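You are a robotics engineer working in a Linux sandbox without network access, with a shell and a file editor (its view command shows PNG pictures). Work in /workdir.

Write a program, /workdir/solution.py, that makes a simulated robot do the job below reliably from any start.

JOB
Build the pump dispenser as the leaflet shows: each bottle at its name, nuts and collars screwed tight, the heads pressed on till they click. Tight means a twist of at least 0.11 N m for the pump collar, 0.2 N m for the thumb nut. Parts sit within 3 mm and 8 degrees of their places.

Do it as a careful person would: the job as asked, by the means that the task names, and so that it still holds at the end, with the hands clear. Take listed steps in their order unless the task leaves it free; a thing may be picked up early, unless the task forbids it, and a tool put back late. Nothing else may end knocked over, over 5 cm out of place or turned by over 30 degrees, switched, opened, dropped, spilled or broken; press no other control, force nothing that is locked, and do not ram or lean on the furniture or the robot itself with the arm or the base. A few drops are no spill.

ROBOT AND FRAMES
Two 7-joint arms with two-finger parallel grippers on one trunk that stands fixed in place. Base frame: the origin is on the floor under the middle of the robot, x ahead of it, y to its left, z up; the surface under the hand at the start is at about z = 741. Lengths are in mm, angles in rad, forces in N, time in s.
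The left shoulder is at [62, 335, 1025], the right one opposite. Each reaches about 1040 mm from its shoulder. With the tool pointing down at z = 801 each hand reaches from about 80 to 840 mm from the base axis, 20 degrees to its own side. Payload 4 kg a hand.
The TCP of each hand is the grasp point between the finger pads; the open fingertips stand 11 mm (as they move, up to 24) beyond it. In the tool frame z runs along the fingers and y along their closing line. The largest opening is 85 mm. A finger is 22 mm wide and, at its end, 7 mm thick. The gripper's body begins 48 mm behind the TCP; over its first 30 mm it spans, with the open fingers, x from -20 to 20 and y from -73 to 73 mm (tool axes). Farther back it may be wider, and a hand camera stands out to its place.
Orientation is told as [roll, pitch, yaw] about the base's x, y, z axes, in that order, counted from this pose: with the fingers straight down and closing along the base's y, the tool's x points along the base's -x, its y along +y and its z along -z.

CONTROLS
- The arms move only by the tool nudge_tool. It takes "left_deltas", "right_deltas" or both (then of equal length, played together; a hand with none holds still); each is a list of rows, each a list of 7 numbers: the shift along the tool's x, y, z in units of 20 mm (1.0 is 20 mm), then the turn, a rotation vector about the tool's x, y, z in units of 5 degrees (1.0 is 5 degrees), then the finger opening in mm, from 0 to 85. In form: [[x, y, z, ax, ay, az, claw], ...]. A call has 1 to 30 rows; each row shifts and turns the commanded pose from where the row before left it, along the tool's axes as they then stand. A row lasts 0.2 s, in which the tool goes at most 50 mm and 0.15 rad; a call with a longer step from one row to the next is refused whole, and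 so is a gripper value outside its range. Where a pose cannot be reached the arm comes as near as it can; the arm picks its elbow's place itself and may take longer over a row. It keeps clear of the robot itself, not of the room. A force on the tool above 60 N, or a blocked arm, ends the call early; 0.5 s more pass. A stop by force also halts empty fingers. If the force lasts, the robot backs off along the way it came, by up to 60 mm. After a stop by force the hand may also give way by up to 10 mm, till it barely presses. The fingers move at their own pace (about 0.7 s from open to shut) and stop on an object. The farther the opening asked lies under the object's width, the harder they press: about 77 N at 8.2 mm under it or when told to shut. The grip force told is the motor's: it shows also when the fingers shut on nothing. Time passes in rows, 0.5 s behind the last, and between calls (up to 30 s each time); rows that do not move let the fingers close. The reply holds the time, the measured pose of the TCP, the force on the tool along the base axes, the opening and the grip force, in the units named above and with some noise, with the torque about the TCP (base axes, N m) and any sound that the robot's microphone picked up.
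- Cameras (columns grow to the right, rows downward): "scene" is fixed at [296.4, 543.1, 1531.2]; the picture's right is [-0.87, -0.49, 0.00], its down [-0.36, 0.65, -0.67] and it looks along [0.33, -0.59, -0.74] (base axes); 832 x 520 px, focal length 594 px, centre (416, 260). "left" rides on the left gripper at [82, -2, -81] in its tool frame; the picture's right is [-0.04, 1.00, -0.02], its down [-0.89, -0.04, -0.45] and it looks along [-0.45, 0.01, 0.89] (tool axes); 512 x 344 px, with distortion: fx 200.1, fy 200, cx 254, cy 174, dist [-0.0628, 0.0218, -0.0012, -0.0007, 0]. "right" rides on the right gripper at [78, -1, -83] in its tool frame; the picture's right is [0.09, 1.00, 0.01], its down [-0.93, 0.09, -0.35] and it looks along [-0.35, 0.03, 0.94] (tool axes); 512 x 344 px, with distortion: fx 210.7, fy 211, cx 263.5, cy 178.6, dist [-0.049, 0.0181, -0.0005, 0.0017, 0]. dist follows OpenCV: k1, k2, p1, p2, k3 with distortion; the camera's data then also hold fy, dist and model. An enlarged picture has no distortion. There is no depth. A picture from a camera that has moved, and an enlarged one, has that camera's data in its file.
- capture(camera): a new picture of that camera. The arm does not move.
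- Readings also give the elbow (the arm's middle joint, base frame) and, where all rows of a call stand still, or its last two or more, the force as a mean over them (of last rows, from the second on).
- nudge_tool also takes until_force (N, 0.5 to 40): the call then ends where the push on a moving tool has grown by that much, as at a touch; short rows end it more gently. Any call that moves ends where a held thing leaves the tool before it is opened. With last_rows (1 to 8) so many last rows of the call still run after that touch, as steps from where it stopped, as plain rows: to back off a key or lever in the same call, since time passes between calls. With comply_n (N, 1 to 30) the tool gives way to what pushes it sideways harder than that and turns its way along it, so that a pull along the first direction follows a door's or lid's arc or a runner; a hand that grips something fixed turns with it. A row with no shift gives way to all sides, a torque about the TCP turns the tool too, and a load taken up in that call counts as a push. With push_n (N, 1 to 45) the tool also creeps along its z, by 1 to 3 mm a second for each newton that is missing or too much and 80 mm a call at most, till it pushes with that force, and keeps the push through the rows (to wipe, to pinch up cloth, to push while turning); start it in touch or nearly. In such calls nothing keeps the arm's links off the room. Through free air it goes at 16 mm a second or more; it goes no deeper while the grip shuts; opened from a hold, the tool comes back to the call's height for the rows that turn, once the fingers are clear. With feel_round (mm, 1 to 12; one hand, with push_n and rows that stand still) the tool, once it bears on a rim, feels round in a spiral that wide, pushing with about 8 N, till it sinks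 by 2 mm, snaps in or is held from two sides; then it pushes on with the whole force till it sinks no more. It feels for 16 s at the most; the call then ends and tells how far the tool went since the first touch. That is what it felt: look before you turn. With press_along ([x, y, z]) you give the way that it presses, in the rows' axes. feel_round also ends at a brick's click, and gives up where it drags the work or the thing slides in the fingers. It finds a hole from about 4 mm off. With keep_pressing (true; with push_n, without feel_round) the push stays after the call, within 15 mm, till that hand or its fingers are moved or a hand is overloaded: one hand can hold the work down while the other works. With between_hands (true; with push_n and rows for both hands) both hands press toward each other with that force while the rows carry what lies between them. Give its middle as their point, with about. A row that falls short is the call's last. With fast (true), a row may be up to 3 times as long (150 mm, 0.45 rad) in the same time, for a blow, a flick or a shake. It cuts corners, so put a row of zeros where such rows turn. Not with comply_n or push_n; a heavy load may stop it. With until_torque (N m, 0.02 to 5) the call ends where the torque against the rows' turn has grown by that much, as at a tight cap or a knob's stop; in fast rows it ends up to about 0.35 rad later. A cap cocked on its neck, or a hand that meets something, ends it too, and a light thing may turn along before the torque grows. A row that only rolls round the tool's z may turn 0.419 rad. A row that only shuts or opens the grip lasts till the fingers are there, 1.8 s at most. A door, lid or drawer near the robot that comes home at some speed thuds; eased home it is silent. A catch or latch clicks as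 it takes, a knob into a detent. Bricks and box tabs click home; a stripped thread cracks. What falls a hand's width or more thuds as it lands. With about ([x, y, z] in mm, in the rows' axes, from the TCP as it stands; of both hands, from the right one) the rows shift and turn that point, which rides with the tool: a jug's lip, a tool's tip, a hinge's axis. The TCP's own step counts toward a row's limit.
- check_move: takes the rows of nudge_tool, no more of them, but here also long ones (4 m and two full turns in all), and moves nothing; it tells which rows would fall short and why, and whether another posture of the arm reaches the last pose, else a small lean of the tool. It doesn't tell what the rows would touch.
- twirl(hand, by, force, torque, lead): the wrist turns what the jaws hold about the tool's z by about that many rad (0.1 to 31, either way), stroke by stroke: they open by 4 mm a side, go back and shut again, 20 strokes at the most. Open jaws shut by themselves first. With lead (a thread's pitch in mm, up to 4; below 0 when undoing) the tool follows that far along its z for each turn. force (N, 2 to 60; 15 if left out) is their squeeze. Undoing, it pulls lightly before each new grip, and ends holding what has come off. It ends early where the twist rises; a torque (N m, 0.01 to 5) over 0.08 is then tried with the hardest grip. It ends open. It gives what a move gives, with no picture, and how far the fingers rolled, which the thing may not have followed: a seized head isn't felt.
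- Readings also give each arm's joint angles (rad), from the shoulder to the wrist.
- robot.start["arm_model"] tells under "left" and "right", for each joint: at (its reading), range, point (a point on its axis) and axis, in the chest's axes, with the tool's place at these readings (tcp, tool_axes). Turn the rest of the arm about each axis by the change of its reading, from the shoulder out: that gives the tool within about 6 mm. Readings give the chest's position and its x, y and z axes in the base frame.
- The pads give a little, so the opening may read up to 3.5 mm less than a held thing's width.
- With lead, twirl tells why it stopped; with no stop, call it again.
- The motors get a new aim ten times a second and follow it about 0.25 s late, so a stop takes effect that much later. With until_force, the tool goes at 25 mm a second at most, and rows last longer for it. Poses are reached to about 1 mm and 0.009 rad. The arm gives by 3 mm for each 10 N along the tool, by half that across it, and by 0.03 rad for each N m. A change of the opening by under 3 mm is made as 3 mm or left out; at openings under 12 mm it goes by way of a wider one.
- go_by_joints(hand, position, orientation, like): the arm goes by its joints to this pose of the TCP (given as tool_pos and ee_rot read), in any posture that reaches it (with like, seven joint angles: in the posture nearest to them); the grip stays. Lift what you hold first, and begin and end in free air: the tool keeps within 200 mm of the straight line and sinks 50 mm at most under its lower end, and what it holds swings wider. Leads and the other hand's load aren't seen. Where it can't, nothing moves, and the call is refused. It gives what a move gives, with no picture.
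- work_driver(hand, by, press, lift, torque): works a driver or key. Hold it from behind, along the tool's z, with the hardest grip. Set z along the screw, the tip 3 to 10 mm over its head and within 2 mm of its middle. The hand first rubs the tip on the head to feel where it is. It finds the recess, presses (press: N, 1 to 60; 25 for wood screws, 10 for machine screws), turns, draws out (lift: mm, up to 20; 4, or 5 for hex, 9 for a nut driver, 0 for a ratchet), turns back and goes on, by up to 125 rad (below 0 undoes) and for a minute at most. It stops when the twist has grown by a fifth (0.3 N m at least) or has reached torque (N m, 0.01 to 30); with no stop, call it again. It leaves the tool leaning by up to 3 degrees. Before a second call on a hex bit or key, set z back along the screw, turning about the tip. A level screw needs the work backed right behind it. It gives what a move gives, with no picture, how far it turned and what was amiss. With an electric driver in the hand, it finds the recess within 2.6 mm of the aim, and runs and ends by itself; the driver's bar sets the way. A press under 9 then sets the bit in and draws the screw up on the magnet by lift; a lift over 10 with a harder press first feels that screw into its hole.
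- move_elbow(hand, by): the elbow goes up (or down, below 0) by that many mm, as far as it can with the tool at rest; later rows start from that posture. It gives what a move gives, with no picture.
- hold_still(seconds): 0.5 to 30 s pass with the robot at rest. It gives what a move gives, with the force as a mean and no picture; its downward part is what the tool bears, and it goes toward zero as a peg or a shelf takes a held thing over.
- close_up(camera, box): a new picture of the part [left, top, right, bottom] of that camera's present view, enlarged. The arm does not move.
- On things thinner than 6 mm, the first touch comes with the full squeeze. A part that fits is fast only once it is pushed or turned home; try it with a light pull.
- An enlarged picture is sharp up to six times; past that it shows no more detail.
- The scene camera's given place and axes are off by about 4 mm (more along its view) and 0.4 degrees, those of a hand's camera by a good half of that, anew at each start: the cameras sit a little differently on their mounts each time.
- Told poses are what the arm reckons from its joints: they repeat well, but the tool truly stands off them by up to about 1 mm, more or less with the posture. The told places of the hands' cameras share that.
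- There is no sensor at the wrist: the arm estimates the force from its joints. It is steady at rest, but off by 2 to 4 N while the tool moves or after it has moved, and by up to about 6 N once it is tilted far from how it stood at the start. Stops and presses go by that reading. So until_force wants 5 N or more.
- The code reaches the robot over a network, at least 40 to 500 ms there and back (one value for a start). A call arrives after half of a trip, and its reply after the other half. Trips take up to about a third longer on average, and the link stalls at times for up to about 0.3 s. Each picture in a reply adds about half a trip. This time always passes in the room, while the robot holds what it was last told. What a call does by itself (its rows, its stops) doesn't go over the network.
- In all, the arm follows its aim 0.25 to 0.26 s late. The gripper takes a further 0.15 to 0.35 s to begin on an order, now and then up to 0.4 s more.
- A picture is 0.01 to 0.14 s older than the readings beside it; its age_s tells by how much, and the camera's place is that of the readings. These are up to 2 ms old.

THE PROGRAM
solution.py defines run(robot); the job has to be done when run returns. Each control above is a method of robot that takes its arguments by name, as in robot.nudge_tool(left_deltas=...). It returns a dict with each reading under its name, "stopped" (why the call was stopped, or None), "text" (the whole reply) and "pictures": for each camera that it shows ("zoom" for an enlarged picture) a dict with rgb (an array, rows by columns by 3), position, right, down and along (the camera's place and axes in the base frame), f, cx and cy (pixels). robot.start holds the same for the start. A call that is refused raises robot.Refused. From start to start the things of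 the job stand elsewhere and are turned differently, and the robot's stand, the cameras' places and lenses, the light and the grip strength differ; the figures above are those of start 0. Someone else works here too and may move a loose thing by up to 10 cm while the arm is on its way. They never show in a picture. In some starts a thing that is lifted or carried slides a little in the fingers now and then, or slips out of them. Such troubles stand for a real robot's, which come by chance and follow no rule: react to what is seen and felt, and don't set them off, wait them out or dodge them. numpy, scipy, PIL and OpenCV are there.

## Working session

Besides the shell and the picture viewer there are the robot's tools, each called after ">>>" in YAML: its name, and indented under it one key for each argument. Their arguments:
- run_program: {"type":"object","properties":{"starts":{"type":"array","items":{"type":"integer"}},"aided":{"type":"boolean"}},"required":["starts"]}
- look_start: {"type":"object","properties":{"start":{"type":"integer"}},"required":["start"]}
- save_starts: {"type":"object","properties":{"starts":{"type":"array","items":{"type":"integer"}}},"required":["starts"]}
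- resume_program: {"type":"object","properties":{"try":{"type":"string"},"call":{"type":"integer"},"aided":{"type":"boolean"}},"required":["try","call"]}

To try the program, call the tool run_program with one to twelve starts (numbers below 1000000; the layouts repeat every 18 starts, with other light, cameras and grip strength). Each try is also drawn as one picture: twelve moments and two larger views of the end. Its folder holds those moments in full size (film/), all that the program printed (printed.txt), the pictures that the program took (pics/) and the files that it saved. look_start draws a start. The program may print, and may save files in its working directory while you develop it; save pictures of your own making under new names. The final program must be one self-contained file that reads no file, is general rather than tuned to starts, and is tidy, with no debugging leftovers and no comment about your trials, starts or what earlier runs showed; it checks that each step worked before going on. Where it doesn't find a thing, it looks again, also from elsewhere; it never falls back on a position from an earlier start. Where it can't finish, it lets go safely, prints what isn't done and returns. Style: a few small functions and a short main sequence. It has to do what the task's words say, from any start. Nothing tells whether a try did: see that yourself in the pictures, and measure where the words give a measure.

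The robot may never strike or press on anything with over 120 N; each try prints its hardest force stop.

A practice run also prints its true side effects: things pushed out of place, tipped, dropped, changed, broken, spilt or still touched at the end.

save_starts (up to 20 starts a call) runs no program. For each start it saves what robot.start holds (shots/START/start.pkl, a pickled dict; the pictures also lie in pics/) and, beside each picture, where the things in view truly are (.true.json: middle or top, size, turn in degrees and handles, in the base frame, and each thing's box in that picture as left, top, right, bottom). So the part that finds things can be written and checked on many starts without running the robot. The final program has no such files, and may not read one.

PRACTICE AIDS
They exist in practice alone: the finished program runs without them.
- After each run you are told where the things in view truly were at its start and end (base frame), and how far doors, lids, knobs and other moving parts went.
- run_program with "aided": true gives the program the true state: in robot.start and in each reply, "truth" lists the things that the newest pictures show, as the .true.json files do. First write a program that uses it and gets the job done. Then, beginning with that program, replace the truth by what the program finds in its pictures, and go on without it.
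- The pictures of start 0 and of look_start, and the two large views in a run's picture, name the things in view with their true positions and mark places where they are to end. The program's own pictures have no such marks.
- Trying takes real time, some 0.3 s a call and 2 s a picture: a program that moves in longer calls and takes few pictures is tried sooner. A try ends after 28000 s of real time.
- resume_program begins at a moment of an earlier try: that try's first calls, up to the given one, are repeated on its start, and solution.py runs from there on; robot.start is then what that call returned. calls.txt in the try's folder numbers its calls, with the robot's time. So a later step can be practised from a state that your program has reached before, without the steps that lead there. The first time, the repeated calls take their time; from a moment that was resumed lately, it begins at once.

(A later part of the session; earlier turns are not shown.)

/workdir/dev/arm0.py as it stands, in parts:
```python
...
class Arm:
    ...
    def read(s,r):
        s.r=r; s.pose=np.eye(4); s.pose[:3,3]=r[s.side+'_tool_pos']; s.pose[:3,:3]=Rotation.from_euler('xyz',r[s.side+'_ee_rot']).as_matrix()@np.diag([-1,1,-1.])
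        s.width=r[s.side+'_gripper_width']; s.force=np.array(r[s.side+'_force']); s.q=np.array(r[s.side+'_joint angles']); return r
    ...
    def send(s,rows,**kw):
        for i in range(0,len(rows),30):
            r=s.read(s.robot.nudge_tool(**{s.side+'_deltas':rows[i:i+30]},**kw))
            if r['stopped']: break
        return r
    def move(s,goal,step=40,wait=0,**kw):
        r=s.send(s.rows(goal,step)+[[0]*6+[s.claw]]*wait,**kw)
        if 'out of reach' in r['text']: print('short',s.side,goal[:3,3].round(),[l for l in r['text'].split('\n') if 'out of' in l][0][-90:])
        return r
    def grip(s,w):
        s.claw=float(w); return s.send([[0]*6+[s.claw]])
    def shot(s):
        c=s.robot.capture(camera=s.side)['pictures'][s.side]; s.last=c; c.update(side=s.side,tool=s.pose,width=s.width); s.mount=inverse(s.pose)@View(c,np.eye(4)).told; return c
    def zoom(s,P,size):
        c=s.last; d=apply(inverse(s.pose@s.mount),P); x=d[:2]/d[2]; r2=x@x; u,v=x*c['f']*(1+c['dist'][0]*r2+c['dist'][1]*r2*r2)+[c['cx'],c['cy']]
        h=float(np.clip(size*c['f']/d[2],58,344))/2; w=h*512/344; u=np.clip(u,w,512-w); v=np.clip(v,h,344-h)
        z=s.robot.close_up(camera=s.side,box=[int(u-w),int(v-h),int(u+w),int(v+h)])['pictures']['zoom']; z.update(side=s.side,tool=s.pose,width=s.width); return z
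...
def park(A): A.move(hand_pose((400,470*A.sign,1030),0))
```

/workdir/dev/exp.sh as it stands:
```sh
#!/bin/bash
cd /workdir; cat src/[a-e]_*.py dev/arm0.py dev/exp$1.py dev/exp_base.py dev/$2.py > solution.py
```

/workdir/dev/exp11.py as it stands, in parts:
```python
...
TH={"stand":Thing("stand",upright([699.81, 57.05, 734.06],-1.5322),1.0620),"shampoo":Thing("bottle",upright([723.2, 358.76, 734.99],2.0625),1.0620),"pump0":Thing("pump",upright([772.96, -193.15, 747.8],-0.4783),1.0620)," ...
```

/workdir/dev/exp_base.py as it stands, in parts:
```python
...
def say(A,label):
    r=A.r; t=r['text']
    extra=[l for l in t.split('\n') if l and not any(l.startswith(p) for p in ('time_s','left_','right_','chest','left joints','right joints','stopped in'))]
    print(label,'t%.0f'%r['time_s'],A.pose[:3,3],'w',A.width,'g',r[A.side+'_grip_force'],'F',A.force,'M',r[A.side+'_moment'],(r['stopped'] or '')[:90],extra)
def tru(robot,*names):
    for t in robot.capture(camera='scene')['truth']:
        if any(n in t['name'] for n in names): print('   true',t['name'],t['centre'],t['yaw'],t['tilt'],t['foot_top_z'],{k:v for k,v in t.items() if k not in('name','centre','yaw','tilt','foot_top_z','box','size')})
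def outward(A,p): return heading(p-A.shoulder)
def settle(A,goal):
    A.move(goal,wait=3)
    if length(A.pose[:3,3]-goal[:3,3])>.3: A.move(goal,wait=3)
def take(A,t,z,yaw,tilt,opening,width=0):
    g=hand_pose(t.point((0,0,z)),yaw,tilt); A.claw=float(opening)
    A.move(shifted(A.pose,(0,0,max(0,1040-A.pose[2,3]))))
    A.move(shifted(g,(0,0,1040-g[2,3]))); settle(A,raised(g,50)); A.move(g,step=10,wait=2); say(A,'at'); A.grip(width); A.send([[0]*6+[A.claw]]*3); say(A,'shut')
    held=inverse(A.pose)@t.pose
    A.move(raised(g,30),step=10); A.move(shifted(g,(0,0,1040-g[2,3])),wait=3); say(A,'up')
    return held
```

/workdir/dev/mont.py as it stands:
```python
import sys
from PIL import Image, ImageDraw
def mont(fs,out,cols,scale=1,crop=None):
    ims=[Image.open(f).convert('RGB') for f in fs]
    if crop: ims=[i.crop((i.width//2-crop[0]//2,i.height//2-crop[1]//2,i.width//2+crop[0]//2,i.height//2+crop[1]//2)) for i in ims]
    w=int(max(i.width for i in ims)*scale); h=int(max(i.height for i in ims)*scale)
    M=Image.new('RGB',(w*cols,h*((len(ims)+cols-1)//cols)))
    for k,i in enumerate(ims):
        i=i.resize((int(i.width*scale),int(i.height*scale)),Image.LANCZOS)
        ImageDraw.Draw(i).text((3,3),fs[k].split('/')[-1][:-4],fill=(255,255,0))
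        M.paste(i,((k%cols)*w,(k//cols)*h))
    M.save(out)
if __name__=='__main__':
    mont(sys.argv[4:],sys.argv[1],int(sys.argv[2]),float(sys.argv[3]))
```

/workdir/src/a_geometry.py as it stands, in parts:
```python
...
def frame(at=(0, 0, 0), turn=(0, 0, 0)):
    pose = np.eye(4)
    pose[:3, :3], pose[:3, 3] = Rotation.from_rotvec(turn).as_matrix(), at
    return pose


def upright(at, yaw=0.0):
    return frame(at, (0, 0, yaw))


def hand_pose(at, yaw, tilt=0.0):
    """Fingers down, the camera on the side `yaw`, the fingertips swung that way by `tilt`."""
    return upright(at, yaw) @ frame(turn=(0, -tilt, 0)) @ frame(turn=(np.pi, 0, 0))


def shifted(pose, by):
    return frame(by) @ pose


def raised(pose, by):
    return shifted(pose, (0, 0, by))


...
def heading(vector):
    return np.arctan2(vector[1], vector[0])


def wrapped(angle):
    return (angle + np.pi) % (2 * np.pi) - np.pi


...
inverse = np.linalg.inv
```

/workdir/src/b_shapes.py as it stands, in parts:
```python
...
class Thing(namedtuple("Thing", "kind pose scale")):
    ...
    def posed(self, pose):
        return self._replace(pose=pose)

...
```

View /tmp/a.png

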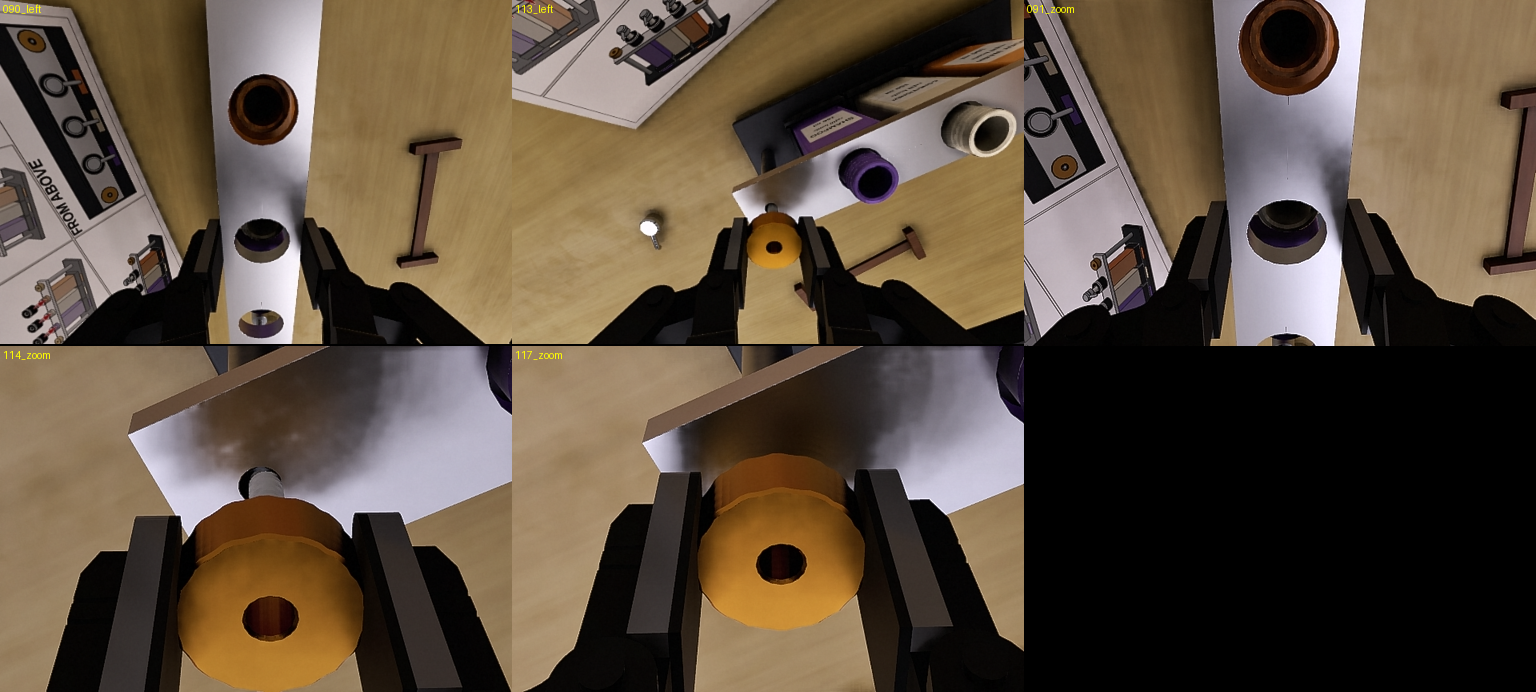

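>>> resume_program:
  try: "013_start11"
  call: 92
  aided: true

```text
start 11: the program ran to its end; ended at 330 s after 9 calls; force stops 0; side effects: the hand isn't clear of pd bar; picture: runs/014_start11/film.png
truly, at the start (base frame, mm): dispenser stand middle [700.0, 56.0, 804.0], turned -88.0 degrees; shampoo refill bottle middle [725.0, 357.0, 799.0], turned 120.0 degrees; dip tube pump middle [774.0, -195.0, 815.0], turned -27.0 degrees; conditioner refill bottle middle [634.0, 257.0, 799.0], turned 122.0 degrees; dip tube pump middle [776.0, -245.0, 815.0], turned 101.0 degrees; body wash refill bottle middle [730.0, 456.0, 799.0], turned -68.0 degrees; dip tube pump middle [779.0, -296.0, 815.0], turned 116.0 degrees; locking bar middle [480.0, 104.0, 751.0], turned -76.0 degrees; pump collar middle [654.0, -136.0, 747.0], turned -82.0 degrees; pump head middle [499.0, -141.0, 744.0], turned -46.0 degrees; pump collar middle [693.0, -216.0, 747.0], turned -58.0 degrees; pump head middle [655.0, 352.0, 744.0], turned -109.0 degrees; pump collar middle [685.0, -331.0, 747.0], turned -101.0 degrees; pump head middle [591.0, -156.0, 744.0], turned -76.0 degrees; thumb nut middle [571.0, 295.0, 743.0], turned -101.0 degrees; thumb nut middle [479.0, -245.0, 743.0], turned -103.0 degrees
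truly, at the end (base frame, mm): dispenser stand middle [700.0, 56.0, 804.0], turned -88.0 degrees; shampoo refill bottle middle [697.0, 120.0, 814.0], turned 93.0 degrees; dip tube pump middle [774.0, -195.0, 815.0], turned -27.0 degrees; conditioner refill bottle middle [699.0, 57.0, 814.0], turned 92.0 degrees; dip tube pump middle [776.0, -245.0, 815.0], turned 101.0 degrees; body wash refill bottle middle [702.0, -7.0, 814.0], turned -87.0 degrees; dip tube pump middle [779.0, -296.0, 815.0], turned 116.0 degrees; locking bar middle [700.0, 57.0, 856.0], turned -88.0 degrees; pump collar middle [654.0, -136.0, 747.0], turned -82.0 degrees; pump head middle [499.0, -141.0, 744.0], turned -46.0 degrees; pump collar middle [693.0, -216.0, 747.0], turned -58.0 degrees; pump head middle [655.0, 352.0, 744.0], turned -109.0 degrees; pump collar middle [685.0, -331.0, 747.0], turned -101.0 degrees; pump head middle [591.0, -156.0, 744.0], turned -76.0 degrees; thumb nut middle [695.0, 179.0, 867.0], turned -4.0 degrees; thumb nut middle [479.0, -245.0, 743.0], turned -103.0 degrees
twirl t167 [694.2 179.7 891.7] w 41.3 g 0.0 F [-0.2 -2.   1.1] M [0.32, -0.1, 0.13]  ['fingers rolled: 3.002', 'strokes: 3']
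   true thumb nut [695.0, 179.0, 873.0] 62.0 0 [865.0, 880.0] {}
   true thumb nut [479.0, -245.0, 743.0] -103.0 0 [735.0, 750.0] {}
[ 0.17  0.96 -0.18  0.83  0.16  1.35  1.01]
twirl t230 [693.8 178.9 889.4] w 42.5 g 0.0 F [ 0.3 -1.9  0.7] M [0.19, -0.14, 0.17]  ['fingers rolled: 14.486', 'strokes: 6']
   true thumb nut [695.0, 179.0, 870.0] -47.0 0 [863.0, 878.0] {}
   true thumb nut [479.0, -245.0, 743.0] -103.0 0 [735.0, 750.0] {}
[ 0.05  1.02 -0.56  0.81  0.48  1.41  2.79]
twirl t289 [694.8 178.7 886.8] w 42.5 g 0.0 F [ 0.3 -0.3  0.8] M [-0.08, -0.11, 0.17]  ['fingers rolled: 12.566', 'strokes: 5']
   true thumb nut [695.0, 179.0, 868.0] -47.0 0 [861.0, 876.0] {}
   true thumb nut [479.0, -245.0, 743.0] -103.0 0 [735.0, 750.0] {}
[ 0.06  1.02 -0.55  0.81  0.49  1.4   2.78]
twirl t330 [694.7 178.7 885.6] w 42.5 g 0.2 F [-0.9 -1.1  0.2] M [-0.01, -0.37, 0.11] the twist at the wrist rose to the torque asked for ['fingers rolled: 5.166', 'strokes: 4', 'stopped: the twist at the wrist rose to the torque asked for']
   true thumb nut [695.0, 179.0, 867.0] -4.0 0 [860.0, 875.0] {}
   true thumb nut [479.0, -245.0, 743.0] -103.0 0 [735.0, 750.0] {}
[ 0.17  0.97 -0.2   0.83  0.19  1.35  1.07]
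```

```bash
cd /workdir && cat > dev/e4.py <<'E'
def screw(robot,A,kind,tq,lead):
    for i in range(5):
        A.read(robot.twirl(hand=A.side,by=31,force=15,torque=tq,lead=lead)); say(A,'twirl'); tru(robot,kind)
        if A.r['stopped']: break
    A.claw=A.width
def run(robot):
    L=Arm(robot,'left'); R=Arm(robot,'right'); L.claw=42.5
    st=TH['stand']; k=st.scale
    for tq in (.4,.5,.7,1,1.4):
        L.read(robot.twirl(hand='left',by=3,force=15,torque=tq,lead=1)); say(L,'twirl %g'%tq); tru(robot,'nut')
    L.claw=L.width
    L.move(raised(L.pose,60)); park(L)
    b=TH['pump0']; goal=st.pose@frame((60*k,0,37*k))
    yaw=outward(R,goal[:3,3]); b=b.posed(upright(b.at,st.yaw))
    held=take(R,b,126,yaw,.2,35)
    G=goal@inverse(held)
    R.move(shifted(G,(0,0,1040-G[2,3]))); settle(R,raised(G,112)); say(R,'over')
    R.shot(); R.zoom(goal[:3,3]+(0,0,150),130)
    R.move(raised(G,-4),step=5,until_force=6); say(R,'down'); print('goal z',G[2,3])
    R.grip(35); say(R,'open'); R.move(raised(R.pose,50)); tru(robot,'dip'); print('want',goal[:3,3])
    b=TH['collar1']; goal=st.pose@frame((60*k,0,117.5*k))
    held=take(R,b,28,0,0,55)
    G=hand_pose(goal[:3,3]+(0,0,28*k),yaw)
    R.move(shifted(G,(0,0,960-G[2,3]))); settle(R,raised(G,55)); say(R,'over')
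    R.shot(); R.zoom(goal[:3,3]+(0,0,50),70)
    R.move(raised(G,-2),step=3,until_force=6); say(R,'down'); print('goal z',G[2,3])
    R.read(robot.hold_still(seconds=1)); say(R,'still'); tru(robot,'collar')
E
sed -i "s/if any(n in t\['name'\] for n in names):/if any(n in t['name'] for n in names) and (t['centre'][2]>790 or 'all' in names):/" dev/exp_base.py; dev/exp.sh 11 e4; tail -3 runs/014_start11/calls.txt
```

```text
99 329.5 s twirl
100 329.6 s capture
101 329.7 s capture
```

>>> resume_program:
  try: "014_start11"
  call: 99
  aided: true

```text
start 11: the program ran to its end; ended at 496 s after 48 calls; force stops 0; side effects: none; picture: runs/015_start11/film.png
truly, at the start (base frame, mm): dispenser stand middle [700.0, 56.0, 804.0], turned -88.0 degrees; shampoo refill bottle middle [725.0, 357.0, 799.0], turned 120.0 degrees; dip tube pump middle [774.0, -195.0, 815.0], turned -27.0 degrees; conditioner refill bottle middle [634.0, 257.0, 799.0], turned 122.0 degrees; dip tube pump middle [776.0, -245.0, 815.0], turned 101.0 degrees; body wash refill bottle middle [730.0, 456.0, 799.0], turned -68.0 degrees; dip tube pump middle [779.0, -296.0, 815.0], turned 116.0 degrees; locking bar middle [480.0, 104.0, 751.0], turned -76.0 degrees; pump collar middle [654.0, -136.0, 747.0], turned -82.0 degrees; pump head middle [499.0, -141.0, 744.0], turned -46.0 degrees; pump collar middle [693.0, -216.0, 747.0], turned -58.0 degrees; pump head middle [655.0, 352.0, 744.0], turned -109.0 degrees; pump collar middle [685.0, -331.0, 747.0], turned -101.0 degrees; pump head middle [591.0, -156.0, 744.0], turned -76.0 degrees; thumb nut middle [571.0, 295.0, 743.0], turned -101.0 degrees; thumb nut middle [479.0, -245.0, 743.0], turned -103.0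 degrees
truly, at the end (base frame, mm): dispenser stand middle [810.0, 223.0, 804.0], turned 1.0 degrees; shampoo refill bottle middle [747.0, 222.0, 814.0], turned -179.0 degrees; dip tube pump middle [690.0, 27.0, 744.0], turned 13.0 degrees; conditioner refill bottle middle [810.0, 223.0, 814.0], turned -179.0 degrees; dip tube pump middle [776.0, -245.0, 815.0], turned 101.0 degrees; body wash refill bottle middle [874.0, 224.0, 814.0], turned 1.0 degrees; dip tube pump middle [779.0, -296.0, 815.0], turned 116.0 degrees; locking bar middle [809.0, 223.0, 856.0], turned 1.0 degrees; pump collar middle [654.0, -136.0, 747.0], turned -82.0 degrees; pump head middle [499.0, -141.0, 744.0], turned -46.0 degrees; pump collar middle [621.0, -218.0, 747.0], turned -58.0 degrees; pump head middle [931.0, 169.0, 744.0], turned 105.0 degrees; pump collar middle [685.0, -331.0, 747.0], turned -101.0 degrees; pump head middle [591.0, -156.0, 744.0], turned -76.0 degrees; thumb nut middle [687.0, 221.0, 867.0], turned 56.0 degrees; thumb nut middle [479.0, -245.0, 743.0], turned -103.0 degrees
mb nut [694.0, 179.0, 867.0] -21.0 0 [860.0, 875.0] {}
twirl 0.7 t373 [690.9 182.2 887.4] w 40.6 g 0.0 F [-0.3 -1.2 -1. ] M [0.08, -0.05, 0.2]  ['fingers rolled: 3.002', 'strokes: 3']
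   true thumb nut [690.0, 182.0, 867.0] 173.0 0 [860.0, 875.0] {}
twirl 1 t403 [698.6 191.6 889.6] w 42.5 g 0.1 F [-1.1 -1.2  0.2] M [0.12, -0.36, 0.09]  ['fingers rolled: 3.002', 'strokes: 3']
   true thumb nut [695.0, 201.0, 867.0] 61.0 0 [860.0, 875.0] {}
twirl 1.4 t427 [693.7 196.2 889.7] w 0.0 g 42.6 F [-0.3 -1.2  0.5] M [0.05, -0.27, 0.02] the grip shut on nothing ['fingers rolled: 0.716', 'strokes: 1', 'stopped: the grip shut on nothing']
   true thumb nut [687.0, 221.0, 867.0] 56.0 0 [860.0, 875.0] {}
at t441 [ 772.9 -193.2  881.5] w 35.1 g 0.1 F [-0.1 -1.   1.1] M [0.01, 0.09, 0.15]  []
shut t443 [ 772.9 -193.1  881.7] w 12.5 g 54.2 F [-0.2 -1.   1.2] M [0.01, 0.08, 0.14]  []
up t447 [ 771.1 -194.3 1039.4] w 12.5 g 54.7 F [-1.6 -0.7 -0.8] M [0.01, -0.37, 0.09]  []
over t452 [ 702.5   -6.5 1019.2] w 12.5 g 54.3 F [-0.4 -0.1 -0.3] M [-0.1, -0.2, 0.15]  []
down t458 [700.8  -8.2 903.5] w 12.5 g 55.1 F [-1.1 -0.3  1.4] M [-0.03, -0.04, 0.27]  []
goal z 907.2540000000001
open t459 [700.9  -8.1 904.7] w 35.1 g 0.1 F [-1.  -0.3  1.1] M [-0.02, -0.11, 0.15]  []
   true dip tube pump [776.0, -245.0, 815.0] 101.0 0 [748.0, 881.0] {}
   true dip tube pump [779.0, -296.0, 815.0] 116.0 0 [748.0, 881.0] {}
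want [702.27  -6.62 773.35]
at t470 [ 694.9 -216.3  767.5] w 55.4 g 0.1 F [-2.5 -1.3  5.2] M [0.04, -0.8, 0.12]  []
shut t473 [ 694.8 -216.5  767.6] w 0.0 g 44.1 F [-1.9 -0.8  5.1] M [-0.09, -0.79, 0.03]  []
up t477 [ 694.  -216.4 1040. ] w 0.0 g 44.2 F [-1.3 -1.1  0.7] M [0.21, -0.22, 0.13]  []
short right [702.  -7. 960.] : row 4 (row 4: joint 4 at its end (1 is at the shoulder); short by 10.0 mm and 0.017 rad)
short right [702.  -7. 944.] : row 2 (row 2: joint 4 at its end (1 is at the shoulder); short by 31.0 mm and 0.052 rad)
short right [702.  -7. 944.] : row 1 (row 1: joint 4 at its end (1 is at the shoulder); short by 21.0 mm and 0.035 rad)
over t486 [696.8 -51.9 968.5] w 0.0 g 44.0 F [-1.   0.1  1.1] M [-0.18, -0.3, 0.21]  ['right hand out of reach, approached as far as the arm can: row 1 (row 1: joint 4 at its end (1 is at the shoulder); short by 21.0 mm and 0.035 rad)']
down t494 [700.9  -7.9 884.3] w 0.0 g 43.8 F [-1.   0.5  1.4] M [-0.2, -0.11, 0.12]  []
goal z 888.5809999999999
still t496 [700.9  -8.  884.4] w 0.0 g 44.3 F [-1.1  0.5  1.5] M [-0.2, -0.1, 0.12]  []
```

```bash
cd /workdir && head -8 runs/015_start11/printed.txt | cut -c1-260
```

```text
twirl 0.4 t342 [694.1 178.9 886.2] w 42.1 g 0.0 F [ 1.3 -0.9 -0.7] M [0.05, 0.08, 0.27] the twist at the wrist rose to the torque asked for ['fingers rolled: 0.017', 'strokes: 2', 'stopped: the twist at the wrist rose to the torque asked for']
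   true thumb nut [696.0, 180.0, 867.0] -16.0 0 [860.0, 875.0] {}
twirl 0.5 t354 [694.2 179.3 886.6] w 40.6 g 0.0 F [-0.6 -0.9  0.7] M [0.04, -0.26, 0.0] the twist at the wrist rose to the torque asked for ['fingers rolled: 0.017', 'strokes: 2', 'stopped: the twist at the wrist rose to the torque asked for']
   true thumb nut [694.0, 179.0, 867.0] -21.0 0 [860.0, 875.0] {}
twirl 0.7 t373 [690.9 182.2 887.4] w 40.6 g 0.0 F [-0.3 -1.2 -1. ] M [0.08, -0.05, 0.2]  ['fingers rolled: 3.002', 'strokes: 3']
   true thumb nut [690.0, 182.0, 867.0] 173.0 0 [860.0, 875.0] {}
twirl 1 t403 [698.6 191.6 889.6] w 42.5 g 0.1 F [-1.1 -1.2  0.2] M [0.12, -0.36, 0.09]  ['fingers rolled: 3.002', 'strokes: 3']
   true thumb nut [695.0, 201.0, 867.0] 61.0 0 [860.0, 875.0] {}
```

```bash
cd /workdir && cat > dev/e5.py <<'E'
def yaws(robot,*names):
    return [(t['name'][-6:],t['centre'],t['yaw']) for t in robot.capture(camera='scene')['truth'] if any(n in t['name'] for n in names) and t['centre'][2]>790]
def curve(robot,A,name,n,deg,push,lim):
    A.grip(0); A.send([[0]*6+[0]]*3); say(A,'shut')
    A.send([[0,0,push/20,0,0,0,0]]+[[0]*6+[0]]*3); say(A,'pushed'); m0=A.r[A.side+'_moment'][2]
    for i in range(n):
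        A.send([[0,0,0,0,0,deg/5,0]]+[[0]*6+[0]]*3); m=A.r[A.side+'_moment'][2]
        print('%.1f'%np.degrees(heading(A.pose[:,0])),A.force,m,yaws(robot,name,'stand'),'crack' in A.r['text'])
        if abs(m-m0)>lim: break
def run(robot):
    L=Arm(robot,'left'); R=Arm(robot,'right'); L.claw=42.5
    L.read(robot.twirl(hand='left',by=31,force=15,lead=1)); say(L,'twirl'); print(yaws(robot,'nut','stand'))
    curve(robot,L,'nut',22,3,5,.7)
    for i in range(8):
        L.send([[0,0,0,0,0,-.2,0]]+[[0]*6+[0]]*3); print('%.1f'%np.degrees(heading(L.pose[:,0])),L.force,L.r['left_moment'][2])
E
dev/exp.sh 11 e5; sed -n 93,100p runs/014_start11/calls.txt
```

```text
93 166.7 s twirl
94 166.8 s capture
95 229.5 s twirl
96 229.5 s capture
97 288.8 s twirl
98 288.9 s capture
99 329.5 s twirl
100 329.6 s capture
```

>>> resume_program:
  try: "014_start11"
  call: 97
  aided: true

```text
start 11: the program ran to its end; ended at 361 s after 15 calls; force stops 0; side effects: pd nut0 is still touched; picture: runs/016_start11/film.png
truly, at the start (base frame, mm): dispenser stand middle [700.0, 56.0, 804.0], turned -88.0 degrees; shampoo refill bottle middle [725.0, 357.0, 799.0], turned 120.0 degrees; dip tube pump middle [774.0, -195.0, 815.0], turned -27.0 degrees; conditioner refill bottle middle [634.0, 257.0, 799.0], turned 122.0 degrees; dip tube pump middle [776.0, -245.0, 815.0], turned 101.0 degrees; body wash refill bottle middle [730.0, 456.0, 799.0], turned -68.0 degrees; dip tube pump middle [779.0, -296.0, 815.0], turned 116.0 degrees; locking bar middle [480.0, 104.0, 751.0], turned -76.0 degrees; pump collar middle [654.0, -136.0, 747.0], turned -82.0 degrees; pump head middle [499.0, -141.0, 744.0], turned -46.0 degrees; pump collar middle [693.0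, -216.0, 747.0], turned -58.0 degrees; pump head middle [655.0, 352.0, 744.0], turned -109.0 degrees; pump collar middle [685.0, -331.0, 747.0], turned -101.0 degrees; pump head middle [591.0, -156.0, 744.0], turned -76.0 degrees; thumb nut middle [571.0, 295.0, 743.0], turned -101.0 degrees; thumb nut middle [479.0, -245.0, 743.0], turned -103.0 degrees
truly, at the end (base frame, mm): dispenser stand middle [700.0, 57.0, 804.0], turned -88.0 degrees; shampoo refill bottle middle [697.0, 121.0, 814.0], turned 93.0 degrees; dip tube pump middle [774.0, -195.0, 815.0], turned -27.0 degrees; conditioner refill bottle middle [699.0, 57.0, 814.0], turned 92.0 degrees; dip tube pump middle [776.0, -245.0, 815.0], turned 101.0 degrees; body wash refill bottle middle [702.0, -7.0, 814.0], turned -87.0 degrees; dip tube pump middle [779.0, -296.0, 815.0], turned 116.0 degrees; locking bar middle [700.0, 58.0, 856.0], turned -87.0 degrees; pump collar middle [654.0, -136.0, 747.0], turned -82.0 degrees; pump head middle [499.0, -141.0, 744.0], turned -46.0 degrees; pump collar middle [693.0, -216.0, 747.0], turned -58.0 degrees; pump head middle [655.0, 352.0, 744.0], turned -109.0 degrees; pump collar middle [685.0, -331.0, 747.0], turned -101.0 degrees; pump head middle [591.0, -156.0, 744.0], turned -76.0 degrees; thumb nut middle [695.0, 180.0, 867.0], turned -8.0 degrees; thumb nut middle [479.0, -245.0, 743.0], turned -103.0 degrees
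twirl t345 [695.  179.2 885.6] w 42.5 g 0.0 F [ 0.3 -1.7 -0.4] M [0.11, -0.27, 0.01] it turns too hard, or the strokes slip, at about 0.84 N m ['fingers rolled: 5.725', 'strokes: 6', 'stopped: it turns too hard, or the strokes slip, at about 0.84 N m']
[(' stand', [700.0, 57.0, 804.0], -88.0), ('mb nut', [695.0, 180.0, 867.0], -13.0)]
shut t347 [694.9 179.3 885.6] w 26.5 g 54.8 F [ 0.9 -1.7  1.5] M [-0.03, 0.17, 0.15]  []
pushed t349 [694.9 179.3 885.6] w 26.5 g 55.1 F [-1.  -1.9  7.6] M [0.48, 0.11, -0.17]  []
-36.6 [-1.7 -1.7  7.8] 0.56 [(' stand', [700.0, 57.0, 804.0], -88.0), ('mb nut', [695.0, 180.0, 867.0], -14.0)] False
-36.7 [-1.  -1.3  7.6] 0.04
-36.1 [-2.1 -0.8  7. ] -0.05
-34.9 [-1.  -1.   5.4] -0.11
-34.2 [-1.  -1.5  7. ] -0.2
-33.1 [-1.1 -1.6  5.7] -0.3
-31.9 [-1.8 -1.6  7.5] -0.15
-31.2 [-2.4 -0.9  7.3] -0.28
-29.7 [-2.5 -0.5  6.2] -0.35
```

```bash
cd /workdir && cat > dev/e6.py <<'E'
def yaws(robot,*names):
    return [(t['name'][-6:],t['centre'],t['yaw']) for t in robot.capture(camera='scene')['truth'] if any(n in t['name'] for n in names) and t['centre'][2]>790]
def tw(robot,A,name,**kw):
    t0=A.r['time_s']; r=A.read(robot.twirl(hand=A.side,**kw)); A.claw=A.width
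    print(kw,'%.0fs'%(r['time_s']-t0),A.pose[:3,3],r.get('fingers rolled'),r.get('strokes'),(r['stopped'] or '')[-36:],yaws(robot,name,'stand'),[l for l in r['text'].split('\n') if 'sound' in l or 'heard' in l])
def run(robot):
    L=Arm(robot,'left'); R=Arm(robot,'right'); L.claw=42.5
    tw(robot,L,'nut',by=31,force=5,lead=1)
    for tq in (.05,.08,.1,.15,.2,.25,.3,.3,.25,.2,.15,.1):
        L.read(robot.twirl(hand='left',by=-1,force=25,torque=.6,lead=-1)); print('   ',yaws(robot,'nut'),L.r['stopped'])
        tw(robot,L,'nut',by=2,force=8,torque=tq,lead=1)
E
dev/exp.sh 11 e6
```

```text
(no output)
```

>>> resume_program:
  try: "014_start11"
  call: 97
  aided: true

```text
start 11: the program ran to its end; ended at 637 s after 50 calls; force stops 0; side effects: the hand isn't clear of pd bar; picture: runs/017_start11/film.png
truly, at the start (base frame, mm): dispenser stand middle [700.0, 56.0, 804.0], turned -88.0 degrees; shampoo refill bottle middle [725.0, 357.0, 799.0], turned 120.0 degrees; dip tube pump middle [774.0, -195.0, 815.0], turned -27.0 degrees; conditioner refill bottle middle [634.0, 257.0, 799.0], turned 122.0 degrees; dip tube pump middle [776.0, -245.0, 815.0], turned 101.0 degrees; body wash refill bottle middle [730.0, 456.0, 799.0], turned -68.0 degrees; dip tube pump middle [779.0, -296.0, 815.0], turned 116.0 degrees; locking bar middle [480.0, 104.0, 751.0], turned -76.0 degrees; pump collar middle [654.0, -136.0, 747.0], turned -82.0 degrees; pump head middle [499.0, -141.0, 744.0], turned -46.0 degrees; pump collar middle [693.0, -216.0, 747.0], turned -58.0 degrees; pump head middle [655.0, 352.0, 744.0], turned -109.0 degrees; pump collar middle [685.0, -331.0, 747.0], turned -101.0 degrees; pump head middle [591.0, -156.0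, 744.0], turned -76.0 degrees; thumb nut middle [571.0, 295.0, 743.0], turned -101.0 degrees; thumb nut middle [479.0, -245.0, 743.0], turned -103.0 degrees
truly, at the end (base frame, mm): dispenser stand middle [697.0, 58.0, 804.0], turned -87.0 degrees; shampoo refill bottle middle [694.0, 121.0, 814.0], turned 94.0 degrees; dip tube pump middle [774.0, -195.0, 815.0], turned -27.0 degrees; conditioner refill bottle middle [697.0, 58.0, 814.0], turned 93.0 degrees; dip tube pump middle [776.0, -245.0, 815.0], turned 101.0 degrees; body wash refill bottle middle [701.0, -6.0, 814.0], turned -86.0 degrees; dip tube pump middle [779.0, -296.0, 815.0], turned 116.0 degrees; locking bar middle [698.0, 59.0, 856.0], turned -87.0 degrees; pump collar middle [654.0, -136.0, 747.0], turned -82.0 degrees; pump head middle [499.0, -141.0, 744.0], turned -46.0 degrees; pump collar middle [693.0, -216.0, 747.0], turned -58.0 degrees; pump head middle [655.0, 352.0, 744.0], turned -109.0 degrees; pump collar middle [685.0, -331.0, 747.0], turned -101.0 degrees; pump head middle [591.0, -156.0, 744.0], turned -76.0 degrees; thumb nut middle [691.0, 181.0, 867.0], turned 10.0 degrees; thumb nut middle [479.0, -245.0, 743.0], turned -103.0 degrees
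], 72.0)] None
{'by': 2, 'force': 8, 'torque': 0.1, 'lead': 1} 14s [693.5 180.  887.9] 0.733 2 e wrist rose to the torque asked for [(' stand', [699.0, 57.0, 804.0], -88.0), ('mb nut', [694.0, 180.0, 867.0], 9.0)] []
    [('mb nut', [694.0, 180.0, 868.0], 67.0)] None
{'by': 2, 'force': 8, 'torque': 0.15, 'lead': 1} 14s [693.2 180.1 888.7] 0.716 2 e wrist rose to the torque asked for [(' stand', [699.0, 57.0, 804.0], -87.0), ('mb nut', [694.0, 180.0, 867.0], 6.0)] []
    [('mb nut', [694.0, 180.0, 867.0], 63.0)] None
{'by': 2, 'force': 8, 'torque': 0.2, 'lead': 1} 14s [692.8 180.  888.8] 0.733 2 e wrist rose to the torque asked for [(' stand', [699.0, 57.0, 804.0], -87.0), ('mb nut', [693.0, 180.0, 867.0], 6.0)] []
    [('mb nut', [693.0, 180.0, 867.0], 63.0)] None
{'by': 2, 'force': 8, 'torque': 0.25, 'lead': 1} 14s [692.5 180.  888.9] 0.733 2 e wrist rose to the torque asked for [(' stand', [698.0, 57.0, 804.0], -87.0), ('mb nut', [692.0, 180.0, 867.0], 1.0)] []
    [('mb nut', [693.0, 180.0, 867.0], 59.0)] None
{'by': 2, 'force': 8, 'torque': 0.3, 'lead': 1} 15s [691.7 180.8 889.5] 0.733 2 e wrist rose to the torque asked for [(' stand', [698.0, 57.0, 804.0], -87.0), ('mb nut', [692.0, 180.0, 867.0], -6.0)] []
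    [('mb nut', [692.0, 180.0, 867.0], 51.0)] None
{'by': 2, 'force': 8, 'torque': 0.3, 'lead': 1} 14s [691.8 181.  890. ] 0.733 2 e wrist rose to the torque asked for [(' stand', [698.0, 57.0, 804.0], -87.0), ('mb nut', [692.0, 180.0, 867.0], 2.0)] []
    [('mb nut', [692.0, 180.0, 867.0], 59.0)] None
{'by': 2, 'force': 8, 'torque': 0.25, 'lead': 1} 14s [691.6 181.  890. ] 0.716 2 e wrist rose to the torque asked for [(' stand', [698.0, 58.0, 804.0], -87.0), ('mb nut', [692.0, 181.0, 867.0], 1.0)] []
    [('mb nut', [692.0, 181.0, 867.0], 58.0)] None
{'by': 2, 'force': 8, 'torque': 0.2, 'lead': 1} 14s [690.7 181.1 891.1] 0.716 2 e wrist rose to the torque asked for [(' stand', [698.0, 58.0, 804.0], -87.0), ('mb nut', [691.0, 181.0, 867.0], 3.0)] []
    [('mb nut', [691.0, 181.0, 867.0], 60.0)] None
{'by': 2, 'force': 8, 'torque': 0.15, 'lead': 1} 14s [690.4 180.6 891. ] 0.716 2 e wrist rose to the torque asked for [(' stand', [698.0, 58.0, 804.0], -87.0), ('mb nut', [691.0, 181.0, 867.0], 9.0)] []
    [('mb nut', [691.0, 181.0, 867.0], 66.0)] None
{'by': 2, 'force': 8, 'torque': 0.1, 'lead': 1} 14s [689.7 180.4 891.3] 0.733 2 e wrist rose to the torque asked for [(' stand', [697.0, 58.0, 804.0], -87.0), ('mb nut', [691.0, 181.0, 867.0], 10.0)] []
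```

```bash
cd /workdir; head -12 runs/017_start11/printed.txt
```

```text
{'by': 31, 'force': 5, 'lead': 1} 54s [694.6 179.3 887.5] 5.725 6  the strokes slip, at about 0.62 N m [(' stand', [699.0, 57.0, 804.0], -88.0), ('mb nut', [694.0, 180.0, 867.0], -12.0)] []
    [('mb nut', [694.0, 180.0, 867.0], 46.0)] None
{'by': 2, 'force': 8, 'torque': 0.05, 'lead': 1} 13s [693.8 179.7 887.4] 0.367 2 e wrist rose to the torque asked for [(' stand', [699.0, 57.0, 804.0], -88.0), ('mb nut', [694.0, 180.0, 867.0], 19.0)] []
    [('mb nut', [694.0, 180.0, 868.0], 77.0)] None
{'by': 2, 'force': 8, 'torque': 0.08, 'lead': 1} 14s [693.4 179.6 887.4] 0.716 2 e wrist rose to the torque asked for [(' stand', [699.0, 57.0, 804.0], -88.0), ('mb nut', [694.0, 180.0, 867.0], 16.0)] []
    [('mb nut', [694.0, 180.0, 868.0], 72.0)] None
{'by': 2, 'force': 8, 'torque': 0.1, 'lead': 1} 14s [693.5 180.  887.9] 0.733 2 e wrist rose to the torque asked for [(' stand', [699.0, 57.0, 804.0], -88.0), ('mb nut', [694.0, 180.0, 867.0], 9.0)] []
    [('mb nut', [694.0, 180.0, 868.0], 67.0)] None
{'by': 2, 'force': 8, 'torque': 0.15, 'lead': 1} 14s [693.2 180.1 888.7] 0.716 2 e wrist rose to the torque asked for [(' stand', [699.0, 57.0, 804.0], -87.0), ('mb nut', [694.0, 180.0, 867.0], 6.0)] []
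    [('mb nut', [694.0, 180.0, 867.0], 63.0)] None
{'by': 2, 'force': 8, 'torque': 0.2, 'lead': 1} 14s [692.8 180.  888.8] 0.733 2 e wrist rose to the torque asked for [(' stand', [699.0, 57.0, 804.0], -87.0), ('mb nut', [693.0, 180.0, 867.0], 6.0)] []
    [('mb nut', [693.0, 180.0, 867.0], 63.0)] None
```

```bash
cd /workdir
cat > dev/e7.py <<'E'
def yaws(robot,*names):
    return [(t['name'][-6:],t['centre'],t['yaw'],t['tilt']) for t in robot.capture(camera='scene')['truth'] if any(n in t['name'] for n in names) and t['centre'][2]>790]
def tw(robot,A,name,**kw):
    t0=A.r['time_s']; r=A.read(robot.twirl(hand=A.side,**kw)); A.claw=A.width
    print(kw,'%.0fs'%(r['time_s']-t0),A.pose[:3,3],r.get('fingers rolled'),r.get('strokes'),(r['stopped'] or '')[-36:],yaws(robot,name,'stand'),[l for l in r['text'].split('\n') if 'sound' in l or 'heard' in l])
def run(robot):
    L=Arm(robot,'left'); R=Arm(robot,'right'); L.claw=42.5
    st=TH['stand']; k=st.scale
    L.move(raised(L.pose,60)); park(L)
    b=TH['pump0']; goal=st.pose@frame((0,0,37*k))
    yaw=outward(R,goal[:3,3]); b=b.posed(upright(b.at,st.yaw))
    held=take(R,b,126,yaw,.3,35)
    G=goal@inverse(held)
    R.move(shifted(G,(0,0,1040-G[2,3]))); settle(R,raised(G,112)); say(R,'over')
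    R.shot(); R.zoom(goal[:3,3]+(0,0,150),130)
    R.move(raised(G,-4),step=5,until_force=6); say(R,'down'); print('goal z',G[2,3])
    R.grip(35); say(R,'open'); R.move(raised(R.pose,50)); print(yaws(robot,'dip')[0]); print('want',goal[:3,3])
    b=TH['collar0']; goal=st.pose@frame((0,0,117.5*k)); b=b.posed(upright(b.at,st.yaw))
    held=take(R,b,28,yaw,.3,55)
    G=goal@inverse(held)
    R.move(shifted(G,(0,0,1000-G[2,3]))); settle(R,raised(G,55)); say(R,'over')
    R.shot(); R.zoom(goal[:3,3]+(0,0,50),70)
    R.move(raised(G,-2),step=3,until_force=6); say(R,'down'); print('goal z',G[2,3])
    print(yaws(robot,'collar')); R.grip(48); R.move(raised(R.pose,50)); print(yaws(robot,'collar')); R.zoom(goal[:3,3]+(0,0,20),70); park(R)
    G=hand_pose(goal[:3,3]+(0,0,28*k+6),st.yaw); L.claw=48.
    L.move(raised(G,50)); settle(L,G); say(L,'at')
    tw(robot,L,'collar',by=31,force=15,torque=.06,lead=3)
    for tq in (.08,.11,.15,.2,.25): tw(robot,L,'collar',by=1,force=15,torque=tq,lead=3)
    L.move(raised(G,50),wait=3); L.shot(); L.zoom(goal[:3,3]+(0,0,20),70); park(L)
E
dev/exp.sh 11 e7
```

```text
(no output)
```

>>> resume_program:
  try: "014_start11"
  call: 99
  aided: true

```text
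start 11: the program ran to its end; ended at 482 s after 60 calls; force stops 0; side effects: none; picture: runs/018_start11/film.png
truly, at the start (base frame, mm): dispenser stand middle [700.0, 56.0, 804.0], turned -88.0 degrees; shampoo refill bottle middle [725.0, 357.0, 799.0], turned 120.0 degrees; dip tube pump middle [774.0, -195.0, 815.0], turned -27.0 degrees; conditioner refill bottle middle [634.0, 257.0, 799.0], turned 122.0 degrees; dip tube pump middle [776.0, -245.0, 815.0], turned 101.0 degrees; body wash refill bottle middle [730.0, 456.0, 799.0], turned -68.0 degrees; dip tube pump middle [779.0, -296.0, 815.0], turned 116.0 degrees; locking bar middle [480.0, 104.0, 751.0], turned -76.0 degrees; pump collar middle [654.0, -136.0, 747.0], turned -82.0 degrees; pump head middle [499.0, -141.0, 744.0], turned -46.0 degrees; pump collar middle [693.0, -216.0, 747.0], turned -58.0 degrees; pump head middle [655.0, 352.0, 744.0], turned -109.0 degrees; pump collar middle [685.0, -331.0, 747.0], turned -101.0 degrees; pump head middle [591.0, -156.0, 744.0], turned -76.0 degrees; thumb nut middle [571.0, 295.0, 743.0], turned -101.0 degrees; thumb nut middle [479.0, -245.0, 743.0], turned -103.0 degrees
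truly, at the end (base frame, mm): dispenser stand middle [698.0, 60.0, 804.0], turned -129.0 degrees; shampoo refill bottle middle [737.0, 109.0, 814.0], turned 51.0 degrees; dip tube pump middle [698.0, 60.0, 840.0], turned -69.0 degrees; conditioner refill bottle middle [698.0, 60.0, 814.0], turned 51.0 degrees; dip tube pump middle [776.0, -245.0, 815.0], turned 101.0 degrees; body wash refill bottle middle [658.0, 11.0, 814.0], turned -129.0 degrees; dip tube pump middle [779.0, -296.0, 815.0], turned 116.0 degrees; locking bar middle [698.0, 61.0, 856.0], turned -129.0 degrees; pump collar middle [726.0, -134.0, 747.0], turned -82.0 degrees; pump head middle [499.0, -141.0, 744.0], turned -46.0 degrees; pump collar middle [693.0, -216.0, 747.0], turned -58.0 degrees; pump head middle [655.0, 352.0, 744.0], turned -109.0 degrees; pump collar middle [685.0, -331.0, 747.0], turned -101.0 degrees; pump head middle [591.0, -156.0, 744.0], turned -76.0 degrees; thumb nut middle [775.0, 155.0, 867.0], turned -45.0 degrees; thumb nut middle [479.0, -245.0, 743.0], turned -103.0 degrees
at t345 [ 772.8 -193.2  881.5] w 35.1 g 0.1 F [-0.9  0.8  0.1] M [-0.24, -0.16, 0.11]  []
shut t348 [ 772.7 -193.2  881.6] w 12.5 g 54.9 F [-1.1  1.  -0.2] M [-0.15, -0.26, -0.05]  []
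up t351 [ 773.1 -192.  1039.4] w 12.5 g 54.6 F [-1.4  1.1  0.1] M [-0.27, -0.22, -0.07]  []
over t357 [ 699.1   57.2 1018.9] w 12.5 g 54.8 F [-1.6  0.7 -0.4] M [-0.24, -0.35, 0.02]  []
down t363 [699.6  57.7 907.1] w 12.5 g 54.5 F [-1.4  0.4  1.9] M [-0.34, -0.09, 0.04] stopped in row 24 (right hand): the force on the tool changed by as much as was asked; the []
goal z 907.154
open t364 [699.6  57.7 907. ] w 35.1 g 0.1 F [-1.4  0.4  1.2] M [-0.31, -0.1, 0.05]  []
('e pump', [700.0, 57.0, 840.0], -27.0, 0)
want [699.81  57.05 773.35]
at t375 [ 653.5 -135.4  764. ] w 55.4 g 0.2 F [-1.5  0.   1.8] M [-0.13, -0.33, 0.07]  []
shut t378 [ 653.7 -135.4  764.3] w 0.0 g 43.6 F [-1.4  0.   1.7] M [-0.15, -0.32, 0.06]  []
up t382 [ 652.8 -135.1 1039.9] w 0.0 g 43.3 F [-1.4  1.   0.3] M [-0.21, -0.26, 0.12]  []
over t386 [700.1  57.3 943.5] w 0.0 g 43.5 F [-1.7  0.3 -0.3] M [-0.27, -0.37, 0.05]  []
down t388 [701.5  58.  932. ] w 0.0 g 43.9 F [-1.2  0.   2.2] M [-0.16, -0.15, 0.18] stopped in row 7 (right hand): the force on the tool changed by as much as was asked; the  []
goal z 888.4049999999999
[]
[]
at t403 [699.3  57.5 894.9] w 48.4 g 0.0 F [-0.6 -2.6  0.3] M [0.24, -0.32, 0.17]  []
{'by': 31, 'force': 15, 'torque': 0.06, 'lead': 3} 12s [699.   57.2 895.4] 0.035 2 e wrist rose to the torque asked for [(' stand', [699.0, 57.0, 804.0], -94.0, 0)] []
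{'by': 1, 'force': 15, 'torque': 0.08, 'lead': 3} 12s [698.9  57.6 895.2] 0.035 2 e wrist rose to the torque asked for [(' stand', [699.0, 58.0, 804.0], -101.0, 0)] []
{'by': 1, 'force': 15, 'torque': 0.11, 'lead': 3} 12s [698.6  57.8 895.4] 0.035 2 e wrist rose to the torque asked for [(' stand', [699.0, 58.0, 804.0], -107.0, 0)] []
{'by': 1, 'force': 15, 'torque': 0.15, 'lead': 3} 12s [698.6  57.6 895.6] 0.035 2 e wrist rose to the torque asked for [(' stand', [699.0, 58.0, 804.0], -114.0, 0)] []
{'by': 1, 'force': 15, 'torque': 0.2, 'lead': 3} 12s [698.4  58.4 896. ] 0.035 2 e wrist rose to the torque asked for [(' stand', [699.0, 59.0, 804.0], -122.0, 0)] []
{'by': 1, 'force': 15, 'torque': 0.25, 'lead': 3} 13s [698.6  58.7 896.1] 0.035 2 e wrist rose to the torque asked for [(' stand', [698.0, 60.0, 804.0], -129.0, 0)] []
```

```bash
cd /workdir; head -8 runs/018_start11/printed.txt;  python dev/mont.py /tmp/a.png 3 1 runs/018_start11/pics/*right.png runs/018_start11/pics/*zoom.png
```

```text
at t345 [ 772.8 -193.2  881.5] w 35.1 g 0.1 F [-0.9  0.8  0.1] M [-0.24, -0.16, 0.11]  []
shut t348 [ 772.7 -193.2  881.6] w 12.5 g 54.9 F [-1.1  1.  -0.2] M [-0.15, -0.26, -0.05]  []
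up t351 [ 773.1 -192.  1039.4] w 12.5 g 54.6 F [-1.4  1.1  0.1] M [-0.27, -0.22, -0.07]  []
over t357 [ 699.1   57.2 1018.9] w 12.5 g 54.8 F [-1.6  0.7 -0.4] M [-0.24, -0.35, 0.02]  []
down t363 [699.6  57.7 907.1] w 12.5 g 54.5 F [-1.4  0.4  1.9] M [-0.34, -0.09, 0.04] stopped in row 24 (right hand): the force on the tool changed by as much as was asked; the []
goal z 907.154
open t364 [699.6  57.7 907. ] w 35.1 g 0.1 F [-1.4  0.4  1.2] M [-0.31, -0.1, 0.05]  []
('e pump', [700.0, 57.0, 840.0], -27.0, 0)
```

View /tmp/a.png

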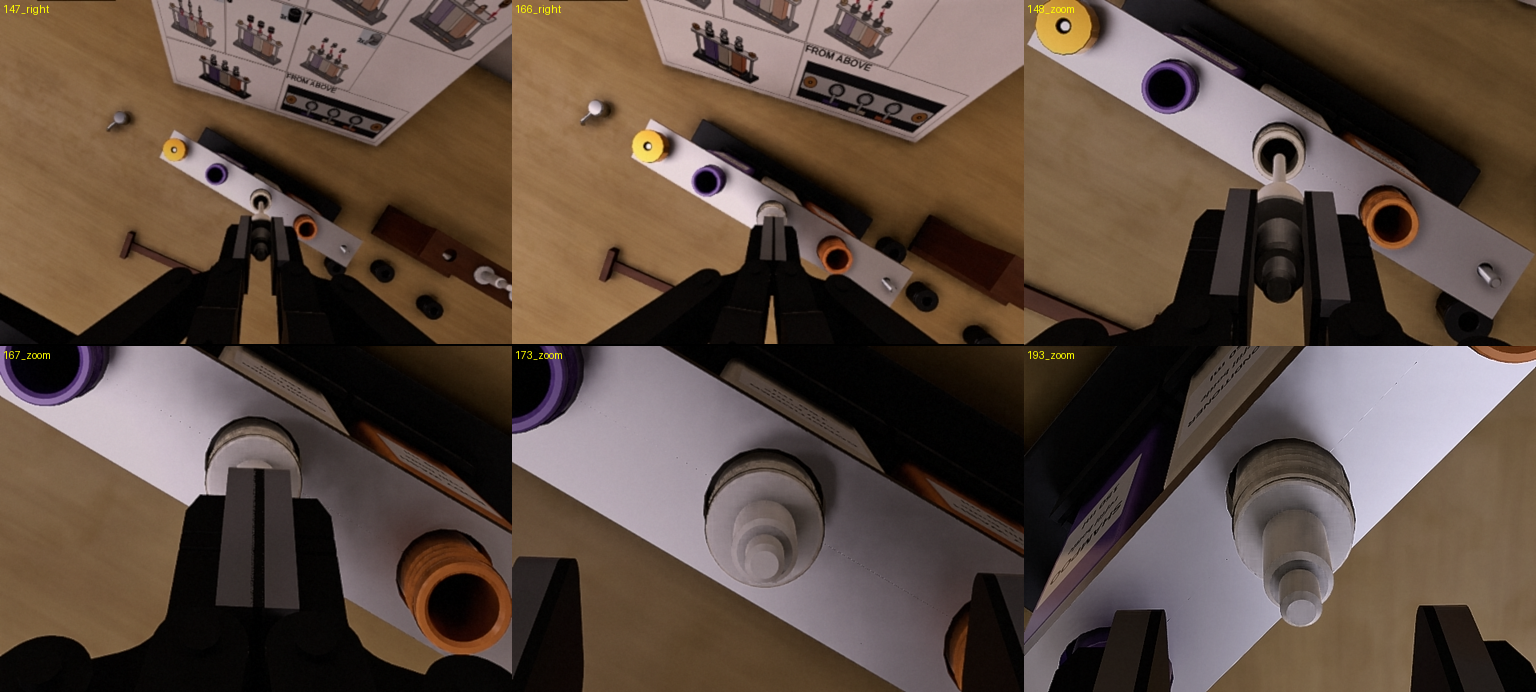

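```bash
cd /workdir && sed -n 118,128p runs/018_start11/calls.txt; python - <<'E'
s=open('dev/e7.py').read()
a=s.index("    L.move(raised(L.pose,60)); park(L)"); b=s.index("    b=TH['collar0']")
s=s[:a]+"    R.claw=35.; yaw=outward(R,st.at)\n"+s[b:]
s=s.replace("    held=take(R,b,28,yaw,.3,55)\n","""    held=take(R,b,28,yaw,.3,55)
    if R.width<20:
        b=TH['collar2']; b=b.posed(upright(b.at,st.yaw)); held=take(R,b,28,yaw,.3,55)
""")
s+="""
    b=TH['head2']; goal=st.pose@frame((0,0,155*k))
    held=take(R,b,24,yaw+wrapped(b.yaw-st.yaw),.3,45)
    G=goal@inverse(held)
    R.move(shifted(G,(0,0,1000-G[2,3]))); settle(R,raised(G,15)); say(R,'over')
    R.shot(); R.zoom(goal[:3,3]+(0,0,10),50)
    R.move(raised(G,-2),step=2,until_force=6); say(R,'down'); print('goal z',G[2,3]); print(yaws(robot,'head'))
    R.zoom(goal[:3,3]+(0,0,10),50)
"""
open('dev/e8.py','w').write(s)
E
dev/exp.sh 11 e8
```

```text
118 365.3 s nudge_tool
119 365.4 s capture
120 366.8 s nudge_tool
121 368.6 s nudge_tool
122 371.0 s nudge_tool
123 372.4 s nudge_tool
124 374.6 s nudge_tool
125 376.3 s nudge_tool
126 377.5 s nudge_tool
127 378.9 s nudge_tool
128 381.5 s nudge_tool
```

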